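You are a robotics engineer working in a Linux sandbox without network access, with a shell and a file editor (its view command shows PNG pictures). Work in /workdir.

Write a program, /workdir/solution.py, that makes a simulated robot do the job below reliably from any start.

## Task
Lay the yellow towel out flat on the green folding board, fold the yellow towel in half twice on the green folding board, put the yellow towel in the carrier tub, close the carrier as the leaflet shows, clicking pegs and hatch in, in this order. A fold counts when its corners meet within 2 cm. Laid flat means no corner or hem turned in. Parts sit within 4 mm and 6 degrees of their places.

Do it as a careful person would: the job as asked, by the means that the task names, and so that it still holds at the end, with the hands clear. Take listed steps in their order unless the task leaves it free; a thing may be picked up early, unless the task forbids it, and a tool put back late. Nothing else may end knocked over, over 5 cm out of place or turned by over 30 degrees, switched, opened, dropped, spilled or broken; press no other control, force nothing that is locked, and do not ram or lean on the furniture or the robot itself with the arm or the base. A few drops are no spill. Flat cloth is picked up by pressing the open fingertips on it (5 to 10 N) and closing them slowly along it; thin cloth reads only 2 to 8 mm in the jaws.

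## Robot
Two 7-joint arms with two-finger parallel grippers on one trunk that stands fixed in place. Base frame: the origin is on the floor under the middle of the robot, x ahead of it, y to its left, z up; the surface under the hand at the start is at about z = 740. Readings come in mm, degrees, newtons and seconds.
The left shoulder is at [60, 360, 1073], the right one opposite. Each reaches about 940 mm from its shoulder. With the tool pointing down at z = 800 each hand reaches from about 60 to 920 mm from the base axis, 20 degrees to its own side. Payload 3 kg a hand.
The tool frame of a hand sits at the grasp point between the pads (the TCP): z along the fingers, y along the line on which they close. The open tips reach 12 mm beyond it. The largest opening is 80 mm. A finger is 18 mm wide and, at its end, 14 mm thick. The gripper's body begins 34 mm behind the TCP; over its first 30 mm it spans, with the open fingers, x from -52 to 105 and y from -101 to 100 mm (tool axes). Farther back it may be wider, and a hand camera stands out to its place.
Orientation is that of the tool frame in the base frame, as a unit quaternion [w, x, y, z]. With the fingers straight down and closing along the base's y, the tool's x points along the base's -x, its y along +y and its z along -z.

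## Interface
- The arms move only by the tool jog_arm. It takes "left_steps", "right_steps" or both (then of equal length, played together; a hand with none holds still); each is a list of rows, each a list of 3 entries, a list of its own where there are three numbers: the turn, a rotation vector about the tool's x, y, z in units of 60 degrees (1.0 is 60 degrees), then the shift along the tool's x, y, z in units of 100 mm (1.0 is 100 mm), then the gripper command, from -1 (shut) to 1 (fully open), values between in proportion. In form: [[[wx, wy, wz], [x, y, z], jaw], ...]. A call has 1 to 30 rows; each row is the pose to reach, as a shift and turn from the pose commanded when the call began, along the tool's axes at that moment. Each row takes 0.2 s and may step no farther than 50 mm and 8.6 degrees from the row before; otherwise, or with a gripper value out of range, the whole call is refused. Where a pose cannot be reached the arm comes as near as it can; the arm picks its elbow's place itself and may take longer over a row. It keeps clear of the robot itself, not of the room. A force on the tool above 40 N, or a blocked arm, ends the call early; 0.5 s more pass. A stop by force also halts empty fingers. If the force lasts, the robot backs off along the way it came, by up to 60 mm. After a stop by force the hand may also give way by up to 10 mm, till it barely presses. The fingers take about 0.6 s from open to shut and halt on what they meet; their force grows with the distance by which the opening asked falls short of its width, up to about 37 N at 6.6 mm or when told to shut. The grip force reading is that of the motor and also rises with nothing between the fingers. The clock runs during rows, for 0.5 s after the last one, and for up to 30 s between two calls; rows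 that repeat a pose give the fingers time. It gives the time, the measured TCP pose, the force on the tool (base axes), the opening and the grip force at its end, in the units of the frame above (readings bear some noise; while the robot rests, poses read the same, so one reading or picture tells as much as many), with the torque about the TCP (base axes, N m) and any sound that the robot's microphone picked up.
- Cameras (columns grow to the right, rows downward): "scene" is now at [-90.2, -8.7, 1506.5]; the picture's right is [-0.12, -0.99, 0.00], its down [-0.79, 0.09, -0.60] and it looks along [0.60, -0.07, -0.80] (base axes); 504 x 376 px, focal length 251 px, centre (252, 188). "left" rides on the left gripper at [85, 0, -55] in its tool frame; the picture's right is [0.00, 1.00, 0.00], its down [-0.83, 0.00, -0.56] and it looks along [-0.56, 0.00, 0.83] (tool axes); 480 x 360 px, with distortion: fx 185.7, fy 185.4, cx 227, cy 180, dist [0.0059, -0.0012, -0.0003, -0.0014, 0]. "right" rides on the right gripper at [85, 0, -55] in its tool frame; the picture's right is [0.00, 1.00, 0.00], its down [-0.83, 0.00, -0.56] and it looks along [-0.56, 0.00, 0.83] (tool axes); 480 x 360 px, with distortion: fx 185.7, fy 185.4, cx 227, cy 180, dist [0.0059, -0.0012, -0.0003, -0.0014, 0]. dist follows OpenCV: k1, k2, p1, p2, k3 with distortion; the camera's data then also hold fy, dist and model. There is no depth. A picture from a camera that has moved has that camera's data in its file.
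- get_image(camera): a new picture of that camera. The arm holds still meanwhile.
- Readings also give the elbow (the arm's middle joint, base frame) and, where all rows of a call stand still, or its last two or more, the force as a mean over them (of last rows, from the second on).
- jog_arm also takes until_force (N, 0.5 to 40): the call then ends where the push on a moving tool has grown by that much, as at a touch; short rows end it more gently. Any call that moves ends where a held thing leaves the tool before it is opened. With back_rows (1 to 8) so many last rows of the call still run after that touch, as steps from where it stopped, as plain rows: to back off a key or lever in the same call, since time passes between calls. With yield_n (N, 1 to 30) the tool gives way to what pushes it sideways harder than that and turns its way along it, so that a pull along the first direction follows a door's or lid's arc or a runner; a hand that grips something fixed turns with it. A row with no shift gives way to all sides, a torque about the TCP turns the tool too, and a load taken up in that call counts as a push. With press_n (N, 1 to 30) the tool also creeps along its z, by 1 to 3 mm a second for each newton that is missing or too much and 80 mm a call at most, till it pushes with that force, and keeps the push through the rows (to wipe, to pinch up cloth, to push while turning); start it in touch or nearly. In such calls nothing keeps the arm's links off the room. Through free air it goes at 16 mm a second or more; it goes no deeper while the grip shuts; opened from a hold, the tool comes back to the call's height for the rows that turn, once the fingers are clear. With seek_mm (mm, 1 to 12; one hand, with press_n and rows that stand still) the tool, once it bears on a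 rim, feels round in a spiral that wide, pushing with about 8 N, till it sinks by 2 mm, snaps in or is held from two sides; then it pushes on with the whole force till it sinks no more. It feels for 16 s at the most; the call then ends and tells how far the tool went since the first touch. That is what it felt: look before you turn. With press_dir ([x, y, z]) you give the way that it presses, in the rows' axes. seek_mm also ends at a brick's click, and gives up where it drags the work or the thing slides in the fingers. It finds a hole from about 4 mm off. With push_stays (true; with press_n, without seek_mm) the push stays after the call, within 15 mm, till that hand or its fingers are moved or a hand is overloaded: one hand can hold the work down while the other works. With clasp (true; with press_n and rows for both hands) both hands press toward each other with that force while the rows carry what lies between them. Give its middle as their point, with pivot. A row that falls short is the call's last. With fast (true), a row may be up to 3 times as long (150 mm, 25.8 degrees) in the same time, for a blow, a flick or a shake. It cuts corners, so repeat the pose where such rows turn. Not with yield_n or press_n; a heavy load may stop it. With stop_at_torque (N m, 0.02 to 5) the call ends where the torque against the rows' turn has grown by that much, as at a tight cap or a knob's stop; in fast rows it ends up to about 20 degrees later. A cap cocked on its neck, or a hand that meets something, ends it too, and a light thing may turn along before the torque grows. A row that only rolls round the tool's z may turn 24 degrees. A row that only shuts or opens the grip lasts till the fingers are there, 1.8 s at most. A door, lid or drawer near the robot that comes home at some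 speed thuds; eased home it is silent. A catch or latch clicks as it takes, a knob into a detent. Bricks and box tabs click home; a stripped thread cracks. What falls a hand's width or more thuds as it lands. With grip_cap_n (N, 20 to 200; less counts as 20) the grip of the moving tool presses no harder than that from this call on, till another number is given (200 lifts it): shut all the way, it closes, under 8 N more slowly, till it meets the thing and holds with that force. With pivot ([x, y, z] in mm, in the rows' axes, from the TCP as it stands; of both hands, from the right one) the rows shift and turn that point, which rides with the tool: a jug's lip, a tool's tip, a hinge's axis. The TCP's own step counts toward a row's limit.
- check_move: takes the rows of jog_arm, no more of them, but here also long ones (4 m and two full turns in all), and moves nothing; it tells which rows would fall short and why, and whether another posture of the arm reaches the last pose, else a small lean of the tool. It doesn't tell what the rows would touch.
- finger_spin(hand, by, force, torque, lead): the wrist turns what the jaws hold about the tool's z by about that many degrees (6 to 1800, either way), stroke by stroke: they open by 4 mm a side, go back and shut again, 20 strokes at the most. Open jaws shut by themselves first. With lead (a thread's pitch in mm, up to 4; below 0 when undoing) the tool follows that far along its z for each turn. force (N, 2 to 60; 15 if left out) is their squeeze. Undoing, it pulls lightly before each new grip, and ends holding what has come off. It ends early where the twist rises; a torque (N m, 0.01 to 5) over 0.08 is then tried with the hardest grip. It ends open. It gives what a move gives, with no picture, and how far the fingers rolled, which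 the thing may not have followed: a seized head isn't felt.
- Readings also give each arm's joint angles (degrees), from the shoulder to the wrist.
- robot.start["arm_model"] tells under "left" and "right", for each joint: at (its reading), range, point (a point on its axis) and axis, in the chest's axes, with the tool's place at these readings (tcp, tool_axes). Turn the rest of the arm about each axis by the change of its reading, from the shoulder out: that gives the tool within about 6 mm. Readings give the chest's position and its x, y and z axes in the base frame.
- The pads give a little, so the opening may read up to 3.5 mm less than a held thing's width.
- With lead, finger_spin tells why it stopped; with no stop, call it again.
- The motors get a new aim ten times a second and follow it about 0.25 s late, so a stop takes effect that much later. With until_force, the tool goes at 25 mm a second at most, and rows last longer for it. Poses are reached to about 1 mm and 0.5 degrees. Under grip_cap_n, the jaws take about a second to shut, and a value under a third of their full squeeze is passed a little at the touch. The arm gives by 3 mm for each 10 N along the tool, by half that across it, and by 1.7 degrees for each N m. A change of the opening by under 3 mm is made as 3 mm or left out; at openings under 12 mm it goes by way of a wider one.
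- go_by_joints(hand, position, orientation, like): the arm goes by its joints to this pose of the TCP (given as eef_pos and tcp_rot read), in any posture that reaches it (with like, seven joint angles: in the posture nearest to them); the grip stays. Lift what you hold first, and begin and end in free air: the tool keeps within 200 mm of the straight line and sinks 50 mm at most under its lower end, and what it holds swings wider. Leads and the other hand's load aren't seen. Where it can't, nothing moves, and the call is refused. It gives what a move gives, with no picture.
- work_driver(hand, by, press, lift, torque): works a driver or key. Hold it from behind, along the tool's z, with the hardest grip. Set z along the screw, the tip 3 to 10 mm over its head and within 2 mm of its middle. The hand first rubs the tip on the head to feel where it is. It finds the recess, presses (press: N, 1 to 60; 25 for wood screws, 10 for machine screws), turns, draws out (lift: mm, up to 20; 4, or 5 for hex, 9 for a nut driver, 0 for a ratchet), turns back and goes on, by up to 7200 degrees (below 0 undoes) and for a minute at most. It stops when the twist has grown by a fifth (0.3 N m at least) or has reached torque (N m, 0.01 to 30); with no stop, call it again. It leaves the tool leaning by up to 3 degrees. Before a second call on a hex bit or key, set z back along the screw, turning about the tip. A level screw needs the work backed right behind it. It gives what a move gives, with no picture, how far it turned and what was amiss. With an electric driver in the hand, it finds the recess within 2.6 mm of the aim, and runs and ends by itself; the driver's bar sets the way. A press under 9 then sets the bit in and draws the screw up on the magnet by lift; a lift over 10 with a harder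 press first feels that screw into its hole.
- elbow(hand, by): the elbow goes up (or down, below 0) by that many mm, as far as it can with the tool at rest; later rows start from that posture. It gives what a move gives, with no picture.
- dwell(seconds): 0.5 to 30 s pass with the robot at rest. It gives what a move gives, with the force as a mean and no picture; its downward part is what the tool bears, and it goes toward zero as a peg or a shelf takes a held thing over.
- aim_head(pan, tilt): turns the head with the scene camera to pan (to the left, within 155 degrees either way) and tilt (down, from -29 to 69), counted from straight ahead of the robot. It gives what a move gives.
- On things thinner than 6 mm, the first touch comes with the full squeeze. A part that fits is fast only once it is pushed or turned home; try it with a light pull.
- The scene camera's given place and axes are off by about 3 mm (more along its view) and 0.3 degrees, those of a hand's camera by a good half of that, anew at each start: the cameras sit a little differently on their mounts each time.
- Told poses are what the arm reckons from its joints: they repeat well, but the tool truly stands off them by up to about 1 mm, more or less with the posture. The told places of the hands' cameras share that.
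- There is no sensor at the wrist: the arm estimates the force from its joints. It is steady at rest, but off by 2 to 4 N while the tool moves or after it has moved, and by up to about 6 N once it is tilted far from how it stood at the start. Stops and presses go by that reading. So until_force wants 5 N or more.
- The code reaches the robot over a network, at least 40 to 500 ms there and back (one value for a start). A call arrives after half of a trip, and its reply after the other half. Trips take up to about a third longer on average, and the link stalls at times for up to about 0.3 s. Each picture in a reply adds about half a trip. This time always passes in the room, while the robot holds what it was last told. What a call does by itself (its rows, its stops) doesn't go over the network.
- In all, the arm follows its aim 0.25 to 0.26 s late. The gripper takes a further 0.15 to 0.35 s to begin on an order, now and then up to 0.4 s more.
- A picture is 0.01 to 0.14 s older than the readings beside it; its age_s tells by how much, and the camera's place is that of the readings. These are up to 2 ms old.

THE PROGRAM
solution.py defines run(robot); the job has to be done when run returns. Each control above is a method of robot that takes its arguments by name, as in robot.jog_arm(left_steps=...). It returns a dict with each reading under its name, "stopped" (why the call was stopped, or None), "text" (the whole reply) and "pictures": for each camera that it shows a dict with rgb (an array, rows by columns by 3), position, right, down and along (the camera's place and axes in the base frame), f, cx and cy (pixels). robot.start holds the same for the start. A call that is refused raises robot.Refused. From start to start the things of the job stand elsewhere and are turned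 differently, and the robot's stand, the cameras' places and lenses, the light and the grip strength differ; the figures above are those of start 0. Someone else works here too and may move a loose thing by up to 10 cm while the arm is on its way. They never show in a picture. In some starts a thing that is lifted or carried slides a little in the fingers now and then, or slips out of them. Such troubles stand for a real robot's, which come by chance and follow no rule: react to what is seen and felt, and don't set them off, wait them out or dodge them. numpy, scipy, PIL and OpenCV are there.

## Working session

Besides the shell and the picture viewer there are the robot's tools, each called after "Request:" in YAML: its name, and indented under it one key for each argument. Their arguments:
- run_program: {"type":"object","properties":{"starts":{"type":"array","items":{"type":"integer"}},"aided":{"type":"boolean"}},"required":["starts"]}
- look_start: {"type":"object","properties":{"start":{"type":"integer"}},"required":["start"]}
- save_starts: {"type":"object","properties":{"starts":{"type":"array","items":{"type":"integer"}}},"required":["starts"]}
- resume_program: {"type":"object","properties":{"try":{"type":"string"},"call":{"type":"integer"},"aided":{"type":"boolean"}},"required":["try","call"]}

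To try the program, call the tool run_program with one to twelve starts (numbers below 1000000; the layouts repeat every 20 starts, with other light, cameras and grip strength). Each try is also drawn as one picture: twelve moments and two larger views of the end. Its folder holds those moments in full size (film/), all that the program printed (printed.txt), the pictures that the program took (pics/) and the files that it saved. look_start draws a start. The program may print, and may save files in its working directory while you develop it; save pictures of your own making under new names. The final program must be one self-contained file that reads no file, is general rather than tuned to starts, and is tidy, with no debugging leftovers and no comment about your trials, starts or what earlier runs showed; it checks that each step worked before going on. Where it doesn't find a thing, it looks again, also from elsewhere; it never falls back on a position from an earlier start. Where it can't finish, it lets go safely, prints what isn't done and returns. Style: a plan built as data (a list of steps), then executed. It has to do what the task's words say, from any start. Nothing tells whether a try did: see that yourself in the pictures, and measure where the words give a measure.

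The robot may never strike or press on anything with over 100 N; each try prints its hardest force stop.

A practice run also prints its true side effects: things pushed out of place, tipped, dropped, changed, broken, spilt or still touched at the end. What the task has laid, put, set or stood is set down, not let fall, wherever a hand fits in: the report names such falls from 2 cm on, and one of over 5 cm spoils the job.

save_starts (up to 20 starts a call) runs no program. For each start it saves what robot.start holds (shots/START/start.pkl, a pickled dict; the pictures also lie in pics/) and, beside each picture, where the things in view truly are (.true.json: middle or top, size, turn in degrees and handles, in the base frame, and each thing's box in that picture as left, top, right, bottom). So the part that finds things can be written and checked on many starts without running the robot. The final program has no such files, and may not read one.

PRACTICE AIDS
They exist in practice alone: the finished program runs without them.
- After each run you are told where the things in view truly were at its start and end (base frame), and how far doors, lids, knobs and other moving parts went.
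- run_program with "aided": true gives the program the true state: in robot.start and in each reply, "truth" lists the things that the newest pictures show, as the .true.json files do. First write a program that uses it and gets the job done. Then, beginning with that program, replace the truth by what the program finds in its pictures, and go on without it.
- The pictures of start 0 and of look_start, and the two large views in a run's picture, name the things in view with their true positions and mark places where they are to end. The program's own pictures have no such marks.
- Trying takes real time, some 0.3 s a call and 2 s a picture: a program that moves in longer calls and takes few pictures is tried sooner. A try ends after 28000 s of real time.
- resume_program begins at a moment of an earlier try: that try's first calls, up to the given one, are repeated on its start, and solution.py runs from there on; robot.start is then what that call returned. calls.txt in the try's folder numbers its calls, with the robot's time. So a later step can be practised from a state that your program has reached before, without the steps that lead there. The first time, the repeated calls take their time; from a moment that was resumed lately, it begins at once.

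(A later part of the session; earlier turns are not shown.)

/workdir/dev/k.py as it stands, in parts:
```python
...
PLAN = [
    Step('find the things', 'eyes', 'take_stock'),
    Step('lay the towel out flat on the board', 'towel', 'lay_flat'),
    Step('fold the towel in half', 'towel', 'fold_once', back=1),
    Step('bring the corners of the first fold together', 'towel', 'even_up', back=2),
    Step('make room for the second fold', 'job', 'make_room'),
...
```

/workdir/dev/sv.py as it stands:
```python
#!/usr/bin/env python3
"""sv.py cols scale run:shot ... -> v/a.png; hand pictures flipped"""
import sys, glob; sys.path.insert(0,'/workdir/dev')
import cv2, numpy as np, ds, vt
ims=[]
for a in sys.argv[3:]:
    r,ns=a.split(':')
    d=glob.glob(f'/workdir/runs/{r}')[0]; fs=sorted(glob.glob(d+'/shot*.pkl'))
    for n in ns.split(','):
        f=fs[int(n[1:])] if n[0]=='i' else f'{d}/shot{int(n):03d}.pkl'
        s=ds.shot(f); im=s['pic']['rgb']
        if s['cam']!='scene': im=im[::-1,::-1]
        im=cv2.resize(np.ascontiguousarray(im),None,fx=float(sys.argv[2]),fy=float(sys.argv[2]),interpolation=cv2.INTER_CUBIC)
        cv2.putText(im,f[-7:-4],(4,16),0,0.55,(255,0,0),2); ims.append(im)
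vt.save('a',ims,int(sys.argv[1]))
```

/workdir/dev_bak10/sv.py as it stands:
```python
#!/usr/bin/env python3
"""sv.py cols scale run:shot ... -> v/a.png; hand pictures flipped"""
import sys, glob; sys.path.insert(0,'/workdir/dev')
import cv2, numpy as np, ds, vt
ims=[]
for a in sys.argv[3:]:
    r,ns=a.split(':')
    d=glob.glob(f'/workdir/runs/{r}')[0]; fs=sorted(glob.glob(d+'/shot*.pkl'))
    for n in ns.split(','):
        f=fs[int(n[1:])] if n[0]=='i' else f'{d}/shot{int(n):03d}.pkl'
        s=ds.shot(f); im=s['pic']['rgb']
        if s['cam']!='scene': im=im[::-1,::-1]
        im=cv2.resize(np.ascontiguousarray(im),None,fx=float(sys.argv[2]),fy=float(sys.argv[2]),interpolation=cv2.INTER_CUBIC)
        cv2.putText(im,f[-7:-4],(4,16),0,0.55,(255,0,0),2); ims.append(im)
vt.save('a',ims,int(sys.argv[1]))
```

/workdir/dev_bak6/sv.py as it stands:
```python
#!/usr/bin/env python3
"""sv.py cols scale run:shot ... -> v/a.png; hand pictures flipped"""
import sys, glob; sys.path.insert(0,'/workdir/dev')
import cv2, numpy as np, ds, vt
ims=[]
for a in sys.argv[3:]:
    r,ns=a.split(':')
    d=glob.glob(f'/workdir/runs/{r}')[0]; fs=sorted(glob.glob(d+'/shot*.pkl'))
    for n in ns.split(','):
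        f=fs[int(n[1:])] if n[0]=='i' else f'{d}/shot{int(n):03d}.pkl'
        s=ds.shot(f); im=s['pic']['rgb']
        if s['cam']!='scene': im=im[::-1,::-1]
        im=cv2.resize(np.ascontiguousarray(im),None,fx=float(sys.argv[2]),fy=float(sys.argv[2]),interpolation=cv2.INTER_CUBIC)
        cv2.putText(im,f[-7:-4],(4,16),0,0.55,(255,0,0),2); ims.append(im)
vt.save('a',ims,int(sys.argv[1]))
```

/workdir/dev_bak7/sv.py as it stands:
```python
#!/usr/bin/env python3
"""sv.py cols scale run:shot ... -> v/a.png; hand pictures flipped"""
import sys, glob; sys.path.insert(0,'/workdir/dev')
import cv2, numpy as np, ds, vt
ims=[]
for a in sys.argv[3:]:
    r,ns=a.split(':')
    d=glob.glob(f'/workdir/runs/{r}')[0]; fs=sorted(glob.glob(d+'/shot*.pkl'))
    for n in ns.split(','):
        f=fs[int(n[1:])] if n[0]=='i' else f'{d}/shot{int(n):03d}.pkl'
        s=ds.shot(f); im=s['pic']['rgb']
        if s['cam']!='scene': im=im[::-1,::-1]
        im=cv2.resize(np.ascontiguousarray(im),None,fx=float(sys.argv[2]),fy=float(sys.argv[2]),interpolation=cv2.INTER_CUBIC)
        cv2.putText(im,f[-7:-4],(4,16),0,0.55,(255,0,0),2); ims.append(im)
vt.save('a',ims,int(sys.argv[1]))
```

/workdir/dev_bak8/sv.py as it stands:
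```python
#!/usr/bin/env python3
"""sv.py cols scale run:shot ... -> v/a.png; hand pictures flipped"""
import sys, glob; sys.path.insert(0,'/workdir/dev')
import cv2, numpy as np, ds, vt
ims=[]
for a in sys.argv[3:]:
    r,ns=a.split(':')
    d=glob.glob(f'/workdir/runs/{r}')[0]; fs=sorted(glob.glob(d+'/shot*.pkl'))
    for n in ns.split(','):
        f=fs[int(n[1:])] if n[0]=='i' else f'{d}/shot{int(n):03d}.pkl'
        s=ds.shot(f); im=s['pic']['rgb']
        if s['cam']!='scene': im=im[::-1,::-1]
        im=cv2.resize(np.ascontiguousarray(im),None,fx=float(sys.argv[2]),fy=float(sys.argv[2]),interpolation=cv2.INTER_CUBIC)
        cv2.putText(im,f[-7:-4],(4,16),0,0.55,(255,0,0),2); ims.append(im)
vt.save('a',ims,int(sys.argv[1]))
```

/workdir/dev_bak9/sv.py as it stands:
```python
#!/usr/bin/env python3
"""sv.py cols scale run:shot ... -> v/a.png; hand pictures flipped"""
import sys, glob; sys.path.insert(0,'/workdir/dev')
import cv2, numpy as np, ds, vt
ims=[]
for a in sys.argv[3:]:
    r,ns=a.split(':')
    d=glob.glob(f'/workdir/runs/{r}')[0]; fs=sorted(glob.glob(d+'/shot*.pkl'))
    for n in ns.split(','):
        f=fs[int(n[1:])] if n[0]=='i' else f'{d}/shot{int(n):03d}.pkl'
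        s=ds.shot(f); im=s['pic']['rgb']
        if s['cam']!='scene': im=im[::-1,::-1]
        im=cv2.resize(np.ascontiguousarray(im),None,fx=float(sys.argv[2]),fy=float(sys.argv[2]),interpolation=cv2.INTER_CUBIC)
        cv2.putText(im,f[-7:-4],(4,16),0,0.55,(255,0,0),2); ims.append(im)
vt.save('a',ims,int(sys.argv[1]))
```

```bash
cd /workdir/runs; grep -h -A14 "PLAN.* w \(35\|23\) " 05[0-9]_*/log.txt 06*_*/log.txt | grep -c "PLAN.* w"; for f in $(grep -l "PLAN.* w \(35\|23\) " 05[0-9]_*/log.txt 06*_*/log.txt); do echo $f; grep -A22 "PLAN.* w \(35\|23\) " $f | grep "PLAN\|TROUBLE\|DROP" | cut -c1-150; done; cd ../dev; python3 sv.py 3 1.2 069_start271:460,464,468 069_start272:350,438,464
```

```text
93
061_start123/log.txt
PLAN peg near direct inf best 3.0 left [596.9,147.,876.] take z [0,0,-10] 0.1 put z [0,0,-10] 0.0 w 35 53
PLAN peg near direct 1.1 best 1.1 right home take z [0,9,-3] 1.0 put z [3,0,-9] 0.1 w 20.0 40.0
061_start125/log.txt
PLAN peg near direct inf best 4.7 left [631.1,504.6,876.] take z [0,0,-10] 0.3 put z [-2,0,-10] 0.1 w 35 53
PLAN peg near direct 2.7 best 2.7 left home take z [0,-9,-3] 1.0 put z [3,0,-9] 1.7 w 20.0 40.0
PLAN peg far direct inf best 7.0 right [582.5,116.9,766.] take z [1,3,-10] 2.6 put z [3,2,-10] 0.1 w 35 53
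TROUBLE Trouble('the right hand was stopped (right hand): the held thing left the tool; the commanded pose is now the measured one') 
061_start126/log.txt
PLAN peg near direct inf best 5.5 left [647.,150.4,876.] take z [0,0,-10] 1.8 put z [0,0,-10] 0.0 w 23 41
PLAN peg near direct 1.4 best 1.4 right home take z [3,9,-3] 1.3 put z [3,0,-9] 0.1 w 20.0 40.0
061_start136/log.txt
PLAN peg near direct inf best 3.5 left [599.6,148.5,876.] take z [3,-3,-9] 0.6 put z [0,0,-10] 0.0 w 35 53
PLAN peg far direct inf best 3.3 left [535.2,306.6,876.] take z [3,3,-9] 0.5 put z [0,0,-10] 0.0 w 35 53
PLAN peg far direct 0.9 best 0.9 left home take z [0,-9,-3] 0.8 put z [-3,0,-9] 0.1 w 20.0 40.0
061_start138/log.txt
PLAN peg near direct inf best 7.9 left [533.,455.4,876.] take z [0,0,-10] 1.0 put z [0,0,-10] 0.0 w 35 53
PLAN peg near direct 5.1 best 5.1 left home take z [0,-10,-1] 1.8 put z [1,0,-10] 3.4 w 20.0 40.0
PLAN peg far direct inf best 3.0 left [532.2,454.8,876.] take z [0,0,-10] 0.3 put z [0,0,-10] 0.0 w 35 53
PLAN peg far direct 1.0 best 1.0 left home take z [0,-9,-3] 0.9 put z [-3,0,-9] 0.1 w 20.0 40.0
061_start152/log.txt
PLAN peg near direct inf best 4.7 left [558.4,456.8,876.] take z [3,0,-10] 0.3 put z [0,0,-10] 0.1 w 35 53
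TROUBLE Trouble('the peg near is not in the jaws as it should be') 
062_start123/log.txt
PLAN peg near direct inf best 3.1 left [597.9,146.8,876.] take z [0,0,-10] 0.1 put z [0,0,-10] 0.0 w 35 53
PLAN peg near direct 1.1 best 1.1 right home take z [0,9,-3] 1.0 put z [3,0,-9] 0.1 w 20.0 40.0
062_start133/log.txt
PLAN peg far direct inf best 2.8 left [484.4,405.5,876.] take z [2,0,-10] 0.1 put z [-2,0,-10] 0.0 w 35 53
PLAN peg far direct 0.9 best 0.9 left home take z [0,-9,-3] 0.8 put z [-3,0,-9] 0.1 w 20.0 40.0
062_start138/log.txt
PLAN peg near direct inf best 7.8 left [533.1,455.2,876.] take z [0,0,-10] 1.0 put z [0,0,-10] 0.0 w 35 53
PLAN peg near direct 5.1 best 5.1 left home take z [0,-10,-1] 1.7 put z [1,0,-10] 3.4 w 20.0 40.0
PLAN peg far direct inf best 3.0 left [532.,454.8,876.] take z [0,0,-10] 0.3 put z [0,0,-10] 0.0 w 35 53
PLAN peg far direct 0.9 best 0.9 left home take z [0,-9,-3] 0.9 put z [-3,0,-9] 0.1 w 20.0 40.0
062_start140/log.txt
PLAN peg far direct inf best 3.9 left [483.7,406.8,876.] take z [0,0,-10] 1.2 put z [-2,0,-10] 0.0 w 35 53
PLAN peg far direct 1.0 best 1.0 left home take z [0,-9,-3] 0.9 put z [-3,0,-9] 0.1 w 20.0 40.0
062_start141/log.txt
PLAN peg far direct inf best 4.6 left [586.3,356.3,876.] take z [0,-1,-10] 1.3 put z [0,0,-10] 0.0 w 35 44
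PLAN peg far direct 1.0 best 1.0 left home take z [0,-9,-3] 0.9 put z [-3,0,-9] 0.1 w 20.0 40.0
062_start146/log.txt
PLAN peg near direct inf best 4.2 left [645.8,149.3,876.] take z [0,0,-10] 0.6 put z [0,0,-10] 0.0 w 23 41
PLAN peg near direct 1.0 best 1.0 right home take z [0,9,-3] 0.9 put z [3,0,-9] 0.1 w 20.0 40.0
062_start147/log.txt
PLAN peg near direct inf best 5.7 left [585.4,505.9,876.] take z [3,-3,-9] 0.8 put z [-3,0,-10] 0.1 w 35 53
PLAN peg near direct 3.2 best 3.2 left home take z [0,-10,-2] 1.4 put z [2,0,-10] 1.8 w 20.0 40.0
062_start152/log.txt
PLAN peg near direct inf best 4.7 left [557.6,458.3,876.] take z [3,0,-10] 0.3 put z [0,0,-10] 0.1 w 35 53
PLAN peg near direct 2.6 best 2.6 left home take z [0,-9,-3] 0.8 put z [3,0,-9] 1.8 w 20.0 40.0
PLAN peg far direct inf best 3.8 left [557.4,458.2,876.] take z [1,-1,-10] 0.5 put z [0,0,-10] 0.0 w 35 44
PLAN peg far direct 0.9 best 0.9 left home take z [0,-9,-3] 0.8 put z [-3,0,-9] 0.2 w 20.0 40.0
062_start155/log.txt
PLAN peg near direct inf best 4.5 left [546.3,149.1,876.] take z [0,0,-10] 0.5 put z [0,0,-10] 0.0 w 23 41
PLAN peg far direct inf best 2.9 left [546.3,307.3,876.] take z [-4,-1,-9] 0.1 put z [0,0,-10] 0.0 w 35 53
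TROUBLE Trouble('the peg far has moved') 
PLAN peg far direct inf best 2.8 left [547.6,308.8,876.] take z [1,1,-10] 0.1 put z [0,0,-10] 0.0 w 35 53
TROUBLE Trouble('the left hand was stopped in row 3 (left hand): the held thing left the tool; the commanded pose is now the measured one') 
PLAN peg far direct inf best 2.8 left [548.1,308.1,876.] take z [-3,-2,-10] 0.1 put z [0,0,-10] 0.0 w 35 53
PLAN peg far direct 0.9 best 0.9 left home take z [0,-9,-3] 0.9 put z [-3,0,-9] 0.1 w 20.0 40.0
063_start133/log.txt
PLAN peg far direct inf best 2.8 left [484.1,417.3,876.] take z [2,0,-10] 0.1 put z [-2,0,-10] 0.0 w 35 53
PLAN peg far direct 1.0 best 1.0 left home take z [1,-9,-3] 0.9 put z [-3,0,-9] 0.1 w 20.0 40.0
063_start160/log.txt
PLAN peg far direct inf best 3.9 left [484.8,415.8,876.] take z [0,0,-10] 1.2 put z [-2,0,-10] 0.0 w 35 53
PLAN peg far direct 0.8 best 0.8 left home take z [0,-9,-3] 0.8 put z [-3,0,-9] 0.1 w 20.0 40.0
063_start162/log.txt
PLAN peg near direct inf best 7.7 left [560.1,512.5,876.] take z [0,0,-10] 2.3 put z [0,0,-10] 0.0 w 23 32
PLAN peg near direct 2.4 best 2.4 left home take z [0,-9,-3] 0.8 put z [3,0,-9] 1.6 w 20.0 40.0
PLAN peg far direct inf best 3.4 left [634.6,513.7,876.] take z [0,0,-10] 0.5 put z [-2,0,-10] 0.1 w 35 53
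PLAN peg far direct 1.1 best 1.1 left home take z [0,-9,-3] 0.9 put z [-3,0,-9] 0.2 w 20.0 40.0
063_start165/log.txt
PLAN peg near direct inf best 4.5 left [634.3,512.9,876.] take z [0,0,-10] 0.2 put z [-2,0,-10] 0.1 w 35 53
PLAN peg near direct 2.5 best 2.5 left home take z [0,-9,-3] 0.9 put z [3,0,-9] 1.6 w 20.0 40.0
063_start166/log.txt
PLAN peg near direct inf best 4.1 left [647.6,160.2,876.] take z [0,0,-10] 0.5 put z [0,0,-10] 0.0 w 23 41
PLAN peg near direct 1.2 best 1.2 right home take z [0,9,-3] 1.1 put z [3,0,-9] 0.1 w 20.0 40.0
063_start171/log.txt
PLAN peg near direct inf best 4.8 left [600.4,258.5,876.] take z [3,3,-9] 0.2 put z [0,0,-10] 0.0 w 35 53
PLAN peg near direct 2.7 best 2.7 right home take z [0,10,-2] 1.5 put z [2,0,-10] 1.2 w 20.0 40.0
PLAN peg far direct inf best 2.8 left [537.5,416.3,876.] take z [2,0,-10] 0.1 put z [0,0,-10] 0.0 w 35 53
PLAN peg far direct 0.9 best 0.9 left home take z [0,-9,-3] 0.8 put z [-3,0,-9] 0.1 w 20.0 40.0
063_start176/log.txt
PLAN peg near direct inf best 3.9 left [600.2,159.4,876.] take z [1,-1,-10] 0.3 put z [0,0,-10] 0.0 w 35 53
PLAN peg near direct 1.1 best 1.1 right home take z [0,9,-3] 1.0 put z [3,0,-9] 0.1 w 20.0 40.0
PLAN peg far direct inf best 3.7 left [534.3,318.1,876.] take z [3,3,-9] 0.5 put z [0,0,-10] 0.0 w 35 44
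PLAN peg far direct 0.9 best 0.9 left home take z [0,-9,-3] 0.8 put z [-3,0,-9] 0.1 w 20.0 40.0
065_start226/log.txt
PLAN peg near direct inf best 5.1 left [647.2,149.8,876.] take z [0,0,-10] 1.0 put z [0,0,-10] 0.0 w 23 32
PLAN peg near direct 1.1 best 1.1 right home take z [0,9,-3] 1.0 put z [3,0,-9] 0.1 w 20.0 40.0
PLAN peg far direct inf best 3.0 right [509.2,306.8,876.] take z [0,0,-10] 0.1 put z [5,0,-9] 0.2 w 35 53
PLAN peg far direct 1.0 best 1.0 left home take z [0,-9,-3] 0.9 put z [-3,0,-9] 0.1 w 20.0 40.0
065_start227/log.txt
PLAN peg near direct inf best 5.9 left [585.5,505.8,876.] take z [1,-1,-10] 0.2 put z [0,0,-10] 0.0 w 35 53
PLAN peg near direct 3.2 best 3.2 left home take z [0,-10,-2] 1.3 put z [2,0,-10] 1.8 w 20.0 40.0
065_start232/log.txt
PLAN peg near direct inf best 4.7 left [557.6,457.6,876.] take z [3,0,-10] 0.3 put z [0,0,-10] 0.1 w 35 53
PLAN peg near direct 2.6 best 2.6 left home take z [0,-9,-3] 0.8 put z [3,0,-9] 1.8 w 20.0 40.0
PLAN peg far direct inf best 3.8 left [632.,458.2,876.] take z [1,-1,-10] 0.3 put z [0,0,-10] 0.0 w 35 53
PLAN peg far direct 1.0 best 1.0 left home take z [0,-9,-3] 0.8 put z [-3,0,-9] 0.2 w 20.0 40.0
065_start233/log.txt
PLAN peg far direct inf best 2.8 left [488.3,406.1,876.] take z [2,0,-10] 0.1 put z [-2,0,-10] 0.0 w 35 53
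PLAN peg far direct 0.9 best 0.9 left home take z [0,-9,-3] 0.9 put z [-3,0,-9] 0.1 w 20.0 40.0
065_start235/log.txt
PLAN peg near direct inf best 3.5 left [550.3,154.7,876.] take z [-4,-1,-9] 0.1 put z [0,0,-10] 0.0 w 35 53
PLAN peg near direct 1.5 best 1.5 right home take z [0,9,-3] 1.0 put z [3,0,-9] 0.5 w 20.0 40.0
PLAN peg far direct inf best 3.7 left [550.6,312.6,876.] take z [0,0,-10] 0.3 put z [0,0,-10] 0.0 w 23 41
065_start236/log.txt
PLAN peg near direct inf best 3.9 right [460.2,146.9,876.] take z [0,0,-10] 0.2 put z [0,0,-10] 0.1 w 35 53
PLAN peg near direct 1.1 best 1.1 right home take z [0,9,-3] 1.1 put z [3,0,-9] 0.1 w 20.0 40.0
PLAN peg far direct inf best 3.2 left [533.6,305.6,876.] take z [3,3,-9] 0.5 put z [0,0,-10] 0.0 w 35 53
PLAN peg far direct 0.9 best 0.9 left home take z [0,-9,-3] 0.8 put z [-3,0,-9] 0.1 w 20.0 40.0
065_start238/log.txt
PLAN peg near direct inf best 8.0 left [533.8,456.1,876.] take z [0,0,-10] 1.1 put z [0,0,-10] 0.0 w 35 53
PLAN peg near direct 5.0 best 5.0 left home take z [0,-10,-1] 1.7 put z [1,0,-10] 3.3 w 20.0 40.0
PLAN peg far direct inf best 3.0 left [533.,456.,876.] take z [0,0,-10] 0.3 put z [0,0,-10] 0.0 w 35 53
PLAN peg far direct 0.9 best 0.9 left home take z [0,-9,-3] 0.8 put z [-3,0,-9] 0.1 w 20.0 40.0
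065_start239/log.txt
PLAN peg far direct inf best 3.1 left [584.9,357.4,876.] take z [0,0,-10] 0.3 put z [0,0,-10] 0.0 w 35 53
PLAN peg far direct 0.9 best 0.9 left home take z [0,-9,-3] 0.8 put z [-3,0,-9] 0.1 w 20.0 40.0
065_start240/log.txt
PLAN peg far direct inf best 3.9 left [484.7,407.5,876.] take z [0,0,-10] 1.2 put z [-2,0,-10] 0.0 w 35 53
TROUBLE Trouble('the peg far has moved') 
066_start233/log.txt
PLAN peg far direct inf best 2.8 left [487.6,406.3,876.] take z [1,0,-10] 0.1 put z [-2,0,-10] 0.0 w 35 53
PLAN peg far direct 0.8 best 0.8 left home take z [0,-9,-3] 0.8 put z [-3,0,-9] 0.1 w 20.0 40.0
066_start242/log.txt
PLAN peg near direct inf best 5.3 left [633.4,505.9,876.] take z [2,0,-10] 0.3 put z [0,0,-10] 0.1 w 35 53
PLAN peg near direct 2.5 best 2.5 left home take z [0,-9,-3] 0.8 put z [3,0,-9] 1.7 w 20.0 40.0
066_start243/log.txt
PLAN peg near direct inf best 3.1 left [599.,148.9,876.] take z [0,2,-10] 0.1 put z [0,0,-10] 0.0 w 35 53
PLAN peg near direct 1.1 best 1.1 right home take z [0,9,-3] 1.0 put z [3,0,-9] 0.1 w 20.0 40.0
066_start245/log.txt
PLAN peg near direct inf best 4.8 left [633.1,504.4,876.] take z [0,0,-10] 0.5 put z [-2,0,-10] 0.1 w 35 53
PLAN peg near direct 2.6 best 2.6 left home take z [0,-9,-3] 0.9 put z [3,0,-9] 1.7 w 20.0 40.0
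066_start246/log.txt
PLAN peg near direct inf best 4.4 left [646.5,151.9,876.] take z [0,0,-10] 0.8 put z [0,0,-10] 0.0 w 23 41
PLAN peg near direct 1.1 best 1.1 right home take z [0,9,-3] 1.0 put z [3,0,-9] 0.1 w 20.0 40.0
066_start247/log.txt
PLAN peg near direct inf best 5.5 left [586.6,506.7,876.] take z [3,-3,-9] 0.5 put z [-3,0,-10] 0.1 w 35 53
PLAN peg near direct 3.2 best 3.2 left home take z [0,-10,-2] 1.4 put z [2,0,-10] 1.8 w 20.0 40.0
066_start251/log.txt
PLAN peg near direct inf best 4.7 left [597.5,251.5,876.] take z [3,3,-9] 0.3 put z [0,0,-10] 0.0 w 35 53
PLAN peg near direct 2.6 best 2.6 right home take z [0,10,-2] 1.5 put z [2,0,-10] 1.1 w 20.0 40.0
PLAN peg far direct inf best 2.8 left [534.6,409.1,876.] take z [2,0,-10] 0.1 put z [0,0,-10] 0.0 w 35 53
PLAN peg far direct 0.9 best 0.9 left home take z [0,-9,-3] 0.8 put z [-3,0,-9] 0.1 w 20.0 40.0
067_start242/log.txt
PLAN peg near direct inf best 5.0 left [633.4,506.9,876.] take z [0,0,-10] 0.7 put z [-2,0,-10] 0.1 w 35 53
PLAN peg near direct 2.5 best 2.5 left home take z [0,-9,-3] 0.9 put z [3,0,-9] 1.7 w 20.0 40.0
PLAN peg far direct inf best 5.4 left [558.2,507.2,876.] take z [0,0,-10] 1.4 put z [0,0,-10] 0.0 w 23 32
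PLAN peg far direct 1.0 best 1.0 left home take z [0,-9,-3] 0.8 put z [-3,0,-9] 0.2 w 20.0 40.0
068_start242/log.txt
PLAN peg near direct inf best 5.1 left [634.,506.1,876.] take z [0,0,-10] 0.7 put z [-2,0,-10] 0.1 w 35 53
PLAN peg near direct 2.4 best 2.4 left home take z [0,-9,-3] 0.8 put z [3,0,-9] 1.6 w 20.0 40.0
PLAN peg far direct inf best 5.4 left [559.,506.,876.] take z [0,0,-10] 1.4 put z [0,0,-10] 0.0 w 23 32
PLAN peg far direct 1.1 best 1.1 left home take z [0,-9,-3] 0.8 put z [-3,0,-9] 0.2 w 20.0 40.0
068_start252/log.txt
PLAN peg near direct inf best 4.7 left [560.,457.7,876.] take z [3,0,-10] 0.3 put z [0,0,-10] 0.1 w 35 53
PLAN peg near direct 2.6 best 2.6 left home take z [0,-9,-3] 0.8 put z [3,0,-9] 1.8 w 20.0 40.0
PLAN peg far direct inf best 3.9 left [636.1,457.3,876.] take z [1,-1,-10] 0.3 put z [0,0,-10] 0.0 w 35 53
PLAN peg far direct 1.1 best 1.1 left home take z [0,-9,-3] 0.9 put z [-3,0,-9] 0.2 w 20.0 40.0
068_start253/log.txt
PLAN peg near direct inf best 9.1 left [485.5,408.9,876.] take z [2,0,-10] 0.1 put z [-2,0,-10] 0.0 w 35 53
PLAN peg near direct 7.2 best 7.2 left home take z [0,-10,-1] 1.9 put z [1,0,-10] 5.3 w 20.0 40.0
068_start254/log.txt
PLAN peg far direct inf best 2.9 left [511.8,506.,876.] take z [3,-2,-10] 0.2 put z [0,0,-10] 0.0 w 35 53
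PLAN peg far direct 1.0 best 1.0 left home take z [0,-9,-3] 0.9 put z [-3,0,-9] 0.1 w 20.0 40.0
068_start255/log.txt
PLAN peg near direct inf best 3.4 left [547.7,148.4,876.] take z [-4,-1,-9] 0.1 put z [0,0,-10] 0.0 w 35 53
PLAN peg near direct 1.2 best 1.2 right home take z [0,9,-3] 0.8 put z [3,0,-9] 0.4 w 20.0 40.0
PLAN peg far direct inf best 3.7 left [547.6,306.1,876.] take z [0,0,-10] 0.3 put z [0,0,-10] 0.0 w 23 41
068_start256/log.txt
PLAN peg near direct inf best 3.5 left [597.2,149.6,876.] take z [3,3,-9] 0.6 put z [0,0,-10] 0.0 w 35 53
PLAN peg far direct inf best 3.7 left [533.3,307.1,876.] take z [1,-1,-10] 0.3 put z [0,0,-10] 0.0 w 35 53
068_start258/log.txt
PLAN peg near direct inf best 7.8 left [533.1,458.5,876.] take z [0,0,-10] 0.9 put z [0,0,-10] 0.0 w 35 53
PLAN peg near direct 5.0 best 5.0 left home take z [0,-10,-1] 1.7 put z [1,0,-10] 3.3 w 20.0 40.0
PLAN peg far direct inf best 3.0 left [531.7,458.5,876.] take z [0,0,-10] 0.3 put z [0,0,-10] 0.0 w 35 53
PLAN peg far direct 0.8 best 0.8 left home take z [0,-9,-3] 0.7 put z [-3,0,-9] 0.1 w 20.0 40.0
068_start260/log.txt
PLAN peg far direct inf best 3.8 left [484.4,410.4,876.] take z [0,0,-10] 1.1 put z [-2,0,-10] 0.0 w 35 53
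PLAN peg far direct 0.8 best 0.8 left home take z [0,-9,-3] 0.7 put z [-3,0,-9] 0.1 w 20.0 40.0
068_start262/log.txt
PLAN peg near direct inf best 4.9 left [632.9,507.3,876.] take z [0,0,-10] 0.6 put z [-2,0,-10] 0.1 w 35 53
PLAN peg near direct 2.6 best 2.6 left home take z [0,-9,-3] 0.9 put z [3,0,-9] 1.7 w 20.0 40.0
PLAN peg far direct inf best 6.2 left [557.2,507.,876.] take z [0,0,-10] 2.6 put z [0,0,-10] 0.0 w 23 41
PLAN peg far direct 1.0 best 1.0 left home take z [0,-9,-3] 0.8 put z [-3,0,-9] 0.2 w 20.0 40.0
069_start263/log.txt
PLAN peg far direct inf best 2.9 left [534.5,306.5,876.] take z [0,2,-10] 0.1 put z [0,0,-10] 0.0 w 35 53
DROP peg far dest [534.2,297.4,922.3]
TROUBLE Trouble('dropped') 
069_start265/log.txt
PLAN peg near direct inf best 6.6 left [634.9,509.2,876.] take z [0,-2,-10] 1.9 put z [-2,0,-10] 0.1 w 35 44
TROUBLE Trouble("the left hand was stopped in row 6 (left hand): the force on the tool changed by as much as was asked; the commanded pose now lies on
PLAN peg near direct inf best 8.0 left [560.,508.4,876.] take z [0,0,-10] 3.0 put z [0,0,-10] 0.0 w 23 41
PLAN peg far direct inf best 3.4 left [635.6,509.1,876.] take z [0,0,-10] 0.5 put z [-2,0,-10] 0.1 w 35 53
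DROP peg far swing [798.7,437.5,909.2]
TROUBLE Trouble('dropped') 
PLAN peg far direct inf best 7.0 left [635.6,509.2,876.] take z [-3,-2,-10] 4.1 put z [-2,0,-10] 0.1 w 35 53
PLAN peg far direct 1.0 best 1.0 left home take z [0,-9,-3] 0.8 put z [-3,0,-9] 0.2 w 20.0 40.0
069_start266/log.txt
PLAN peg near direct inf best 4.4 left [646.5,150.4,876.] take z [0,0,-10] 0.8 put z [0,0,-10] 0.0 w 23 41
DROP peg near swing [745.9,173.7,907.9]
TROUBLE Trouble('dropped') 
069_start267/log.txt
PLAN peg near direct inf best 5.2 left [509.9,505.8,876.] take z [-2,-2,-10] 0.2 put z [0,0,-10] 0.0 w 35 53
PLAN peg near direct 3.2 best 3.2 left home take z [0,-10,-2] 1.3 put z [2,0,-10] 1.8 w 20.0 40.0
PLAN peg far direct inf best 3.0 left [511.3,505.3,876.] take z [1,-1,-10] 0.2 put z [0,0,-10] 0.0 w 35 53
DROP peg far lift [779.5,199.4,802.1]
TROUBLE Trouble('dropped') 
PLAN peg far direct inf best 4.5 left [511.6,505.3,876.] take z [0,0,-10] 1.0 put z [0,0,-10] 0.0 w 23 41
PLAN peg far direct 1.1 best 1.1 left home take z [-3,-9,-3] 1.0 put z [-3,0,-9] 0.1 w 20.0 40.0
069_start268/log.txt
PLAN peg far direct inf best 3.9 left [549.6,507.1,876.] take z [1,-1,-10] 0.5 put z [0,0,-10] 0.0 w 35 53
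DROP peg far lift [698.1,219.7,836.7]
TROUBLE Trouble('dropped') 
PLAN peg far direct inf best 5.9 left [549.4,507.1,876.] take z [1,-1,-10] 2.5 put z [0,0,-10] 0.0 w 35 53
PLAN peg far direct 1.0 best 1.0 left home take z [0,-9,-3] 0.9 put z [-3,0,-9] 0.1 w 20.0 40.0
069_start269/log.txt
PLAN peg near direct inf best 6.0 left [547.5,198.5,876.] take z [1,1,-10] 0.4 put z [0,0,-10] 0.0 w 35 53
069_start271/log.txt
PLAN peg near direct inf best 4.4 left [598.4,249.1,876.] take z [3,3,-9] 0.2 put z [0,0,-10] 0.0 w 35 53
DROP peg near swing [668.8,171.2,909.]
TROUBLE Trouble('dropped') 
PLAN peg near direct inf best 4.4 left [598.6,248.9,876.] take z [-4,3,-9] 0.1 put z [0,0,-10] 0.0 w 35 53
PLAN peg near direct 2.4 best 2.4 right home take z [0,10,-2] 1.5 put z [2,0,-10] 0.9 w 20.0 40.0
PLAN peg far direct inf best 2.8 left [533.3,406.,876.] take z [2,0,-10] 0.1 put z [0,0,-10] 0.0 w 35 53
DROP peg far dest [533.5,397.2,921.6]
TROUBLE Trouble('dropped') 
069_start272/log.txt
PLAN peg near direct inf best 4.8 left [634.4,460.,876.] take z [3,0,-10] 0.3 put z [0,0,-10] 0.1 w 35 53
DROP peg near swing [828.1,148.2,903.8]
TROUBLE Trouble('dropped') 
PLAN peg near direct inf best 7.1 left [697.,459.,876.] take z [1,-1,-10] 1.1 put z [0,0,-10] 0.3 w 35 44
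TROUBLE Trouble('the left hand was stopped (left hand): the held thing left the tool; the commanded pose is now the measured one') 
PLAN peg far direct inf best 3.8 left [634.3,460.1,876.] take z [1,-1,-10] 0.3 put z [0,0,-10] 0.0 w 35 53
DROP peg far lift [848.2,352.4,801.4]
TROUBLE Trouble('dropped') 
PLAN peg far direct inf best 5.1 left [697.,458.7,876.] take z [1,-1,-10] 1.3 put z [0,0,-10] 0.3 w 35 53
TROUBLE Trouble('the left hand was stopped (left hand): the held thing left the tool; the commanded pose is now the measured one') 
069_start273/log.txt
PLAN peg near direct inf best 9.2 left [484.1,407.8,876.] take z [0,0,-10] 0.1 put z [-2,0,-10] 0.0 w 35 53
PLAN peg near direct 7.3 best 7.3 left home take z [0,-10,-1] 1.9 put z [1,0,-10] 5.4 w 20.0 40.0
PLAN peg far direct inf best 2.8 left [484.3,407.7,876.] take z [2,0,-10] 0.1 put z [-2,0,-10] 0.0 w 35 53
DROP peg far swing [542.9,347.7,922.3]
TROUBLE Trouble('dropped') 
```

View /workdir/v/a.png

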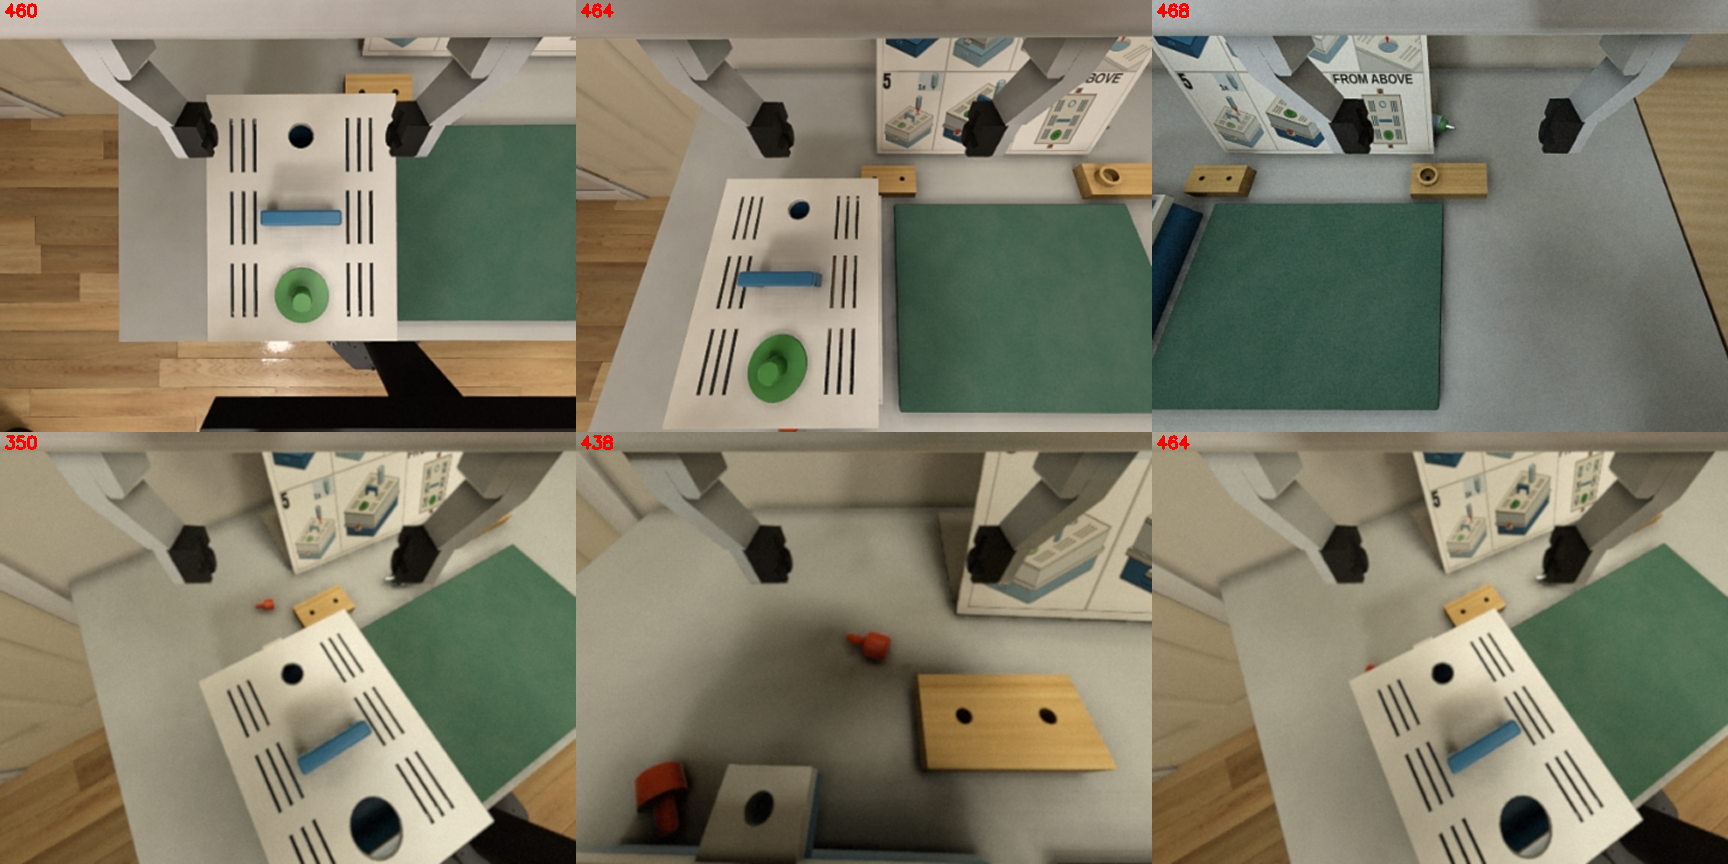

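```bash
cd /workdir/runs; for f in 063_start162:359 063_start176:405 066_start243:414; do r=${f%:*}; n=${f#*:}; echo == $r; sed -n "$((n-34)),$((n))p" $r/log.txt | grep "LACK\|heard\|PROUD\|PUSH" | cut -c1-110; done; cat ../dev/t51.py; sed -n 1,40p ../dev/t98.py
```

```text
== 063_start162
LACK [0.4,0.2,15.] [0.8,1.8,-0.7] [-16.,14.,-11.]
PUSH 11 {} [447.5,433.,826.]
PUSH 17 {} [447.3,432.9,825.8]
LACK [0.1,0.3,6.9]
PUSH 17 {} [447.5,432.8,825.9]
PUSH 24 {} [447.6,432.3,825.7]
LACK [0.4,-0.3,6.8]
    | heard: snap
PUSH 14 {} [446.8,432.4,833.3]
PROUD peg near 0.4
== 063_start176
LACK [0.4,-1.3,6.5] [1.6,1.3,-1.3] [-17.,14.,10.]
    | heard: snap
PUSH 11 {} [649.2,239.3,824.1]
LACK [0.5,-1.6,5.2]
LACK [0.5,-1.6,5.2]
PUSH 14 {} [650.2,238.4,832.7]
PUSH 22 {} [651.1,238.3,832.4]
PUSH 30 {} [654.2,238.2,831.2]
PROUD peg far -1.7
== 066_start243
LACK [1.,0.,21.6] [2.5,1.6,1.5] [-11.,33.,-8.]
PUSH 11 {} [651.9,228.5,840.2]
PUSH 17 {} [653.1,227.9,839.7]
LACK [3.4,-0.8,20.8]
PUSH 12 {'seek_mm': 7} [655.7,229.,823.8]
LACK seek [6.,0.3,4.9]
PUSH 17 {} [655.9,228.8,822.7]
PUSH 24 {} [657.9,229.,821.5]
LACK [8.2,0.3,2.6]
    | heard: snap
PUSH 14 {} [659.3,228.8,829.8]
PROUD peg far -3.1
import sys, glob, re; sys.path.insert(0,'/workdir/dev')
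import numpy as np, ds, pickle
import k
from k import *
class FakeRobot:
    def __init__(s): s.start=pickle.load(open('/workdir/shots/0/start.pkl','rb'))
    def get_image(s,camera): return {'pictures':{camera:s.cur['pic']}}
def replay(run):
    R=FakeRobot(); H=Hands(R); E=Eyes(R,H)
    for f in sorted(glob.glob(f'/workdir/runs/{run}/shot*.pkl')):
        s=ds.shot(f); R.cur=s; H.reading=s['reading']
        yield int(f[-7:-4]), s, E.take(s['cam']), E
if __name__=='__main__':
    for run in sorted(glob.glob('/workdir/runs/'+sys.argv[1]+'*')):
        run=run.split('/')[-1]; out=[]; T={}
        for i,(n,s,pic,E) in enumerate(replay(run)):
            for t in s['truth'] or []:
                if 'centre' in t and 'block' in t['name']: T[t['name']]=t
            got=''
            for name in ['leaflet', 'peg-block', 'bottle-block', *list(HOMES)[1:],'board','tub','cover']:
                got+=name[0].upper() if E.find(pic,name) else '-'
            out.append(got)
            if i==2: break
        print(run,out,{k:np.round(v[:3,3]).astype(int).tolist() for k,v in E.things.items() if 'block' in k or k=='hatch'},[(k,t['centre']) for k,t in T.items()])
from t51 import *
import collections
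NM={'cover peg':'peg','feeding hatch':'hatch','drinking bottle':'bottle'}
cnt=collections.Counter()
for run in sys.argv[1:]:
    for i,(n,s,pic,E) in enumerate(replay(run)):
        T=[t for t in s['truth'] or [] if 'centre' in t]
        for t in T:
            c=t['centre']; z=t.get('foot_top_z',[0])[0]
            nm={'green folding board':'board','carrier cover':'cover','peg block':'peg-block','bottle block':'bottle-block'}.get(t['name'])
            if nm=='cover':
                pose=level(c[0],c[1],z,t['yaw']+90)
                if z>790 and pose[0,0]<0: pose=pose@level(0,0,0,180)
                E.things[nm]=pose
            elif nm=='board': E.things[nm]=level(c[0],c[1],740,t['yaw']+90)
            elif nm: E.things[nm]=level(c[0],c[1],740,t['yaw'])
        if i<3: E.find(pic,'leaflet')
        if s['cam']=='scene' or pic.opening<79 or 'cover' not in E.things or E.things['cover'][2,3]<790: continue
        for t in T:
            kind=NM.get(t['name'])
            if not kind: continue
            c=np.array(t['centre']); d=np.linalg.norm(pic.position-c)
            if d>215 or unit(c-pic.position)@pic.axes[2]<0.9: continue
            if kind=='peg' and 798<c[2]<806: continue
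            name={'peg':'peg near'}.get(kind,kind)
            pose=E.find_part(pic,name,[])
            if pose is None: print(run,n,kind,'NONE',c,t['tilt'],round(k.LASTSCORE[0],2)); cnt['none']+=1; continue
            alts=[u for u in T if u['name']==t['name']]
            u=min(alts,key=lambda u:span(u['centre'],pose[:3,3]))
            e=span(u['centre'],pose[:3,3])
            if abs(tilt_of(pose)-u['tilt'])>20 or e>(17 if abs(u['tilt']-90)<40 else 6):
                print(run,n,kind,'BAD',u['centre'],u['tilt'],pose[:3,3].round(),round(tilt_of(pose)),round(k.LASTSCORE[0],2)); cnt['bad']+=1
            else: cnt[kind]+=1
print(cnt)
```

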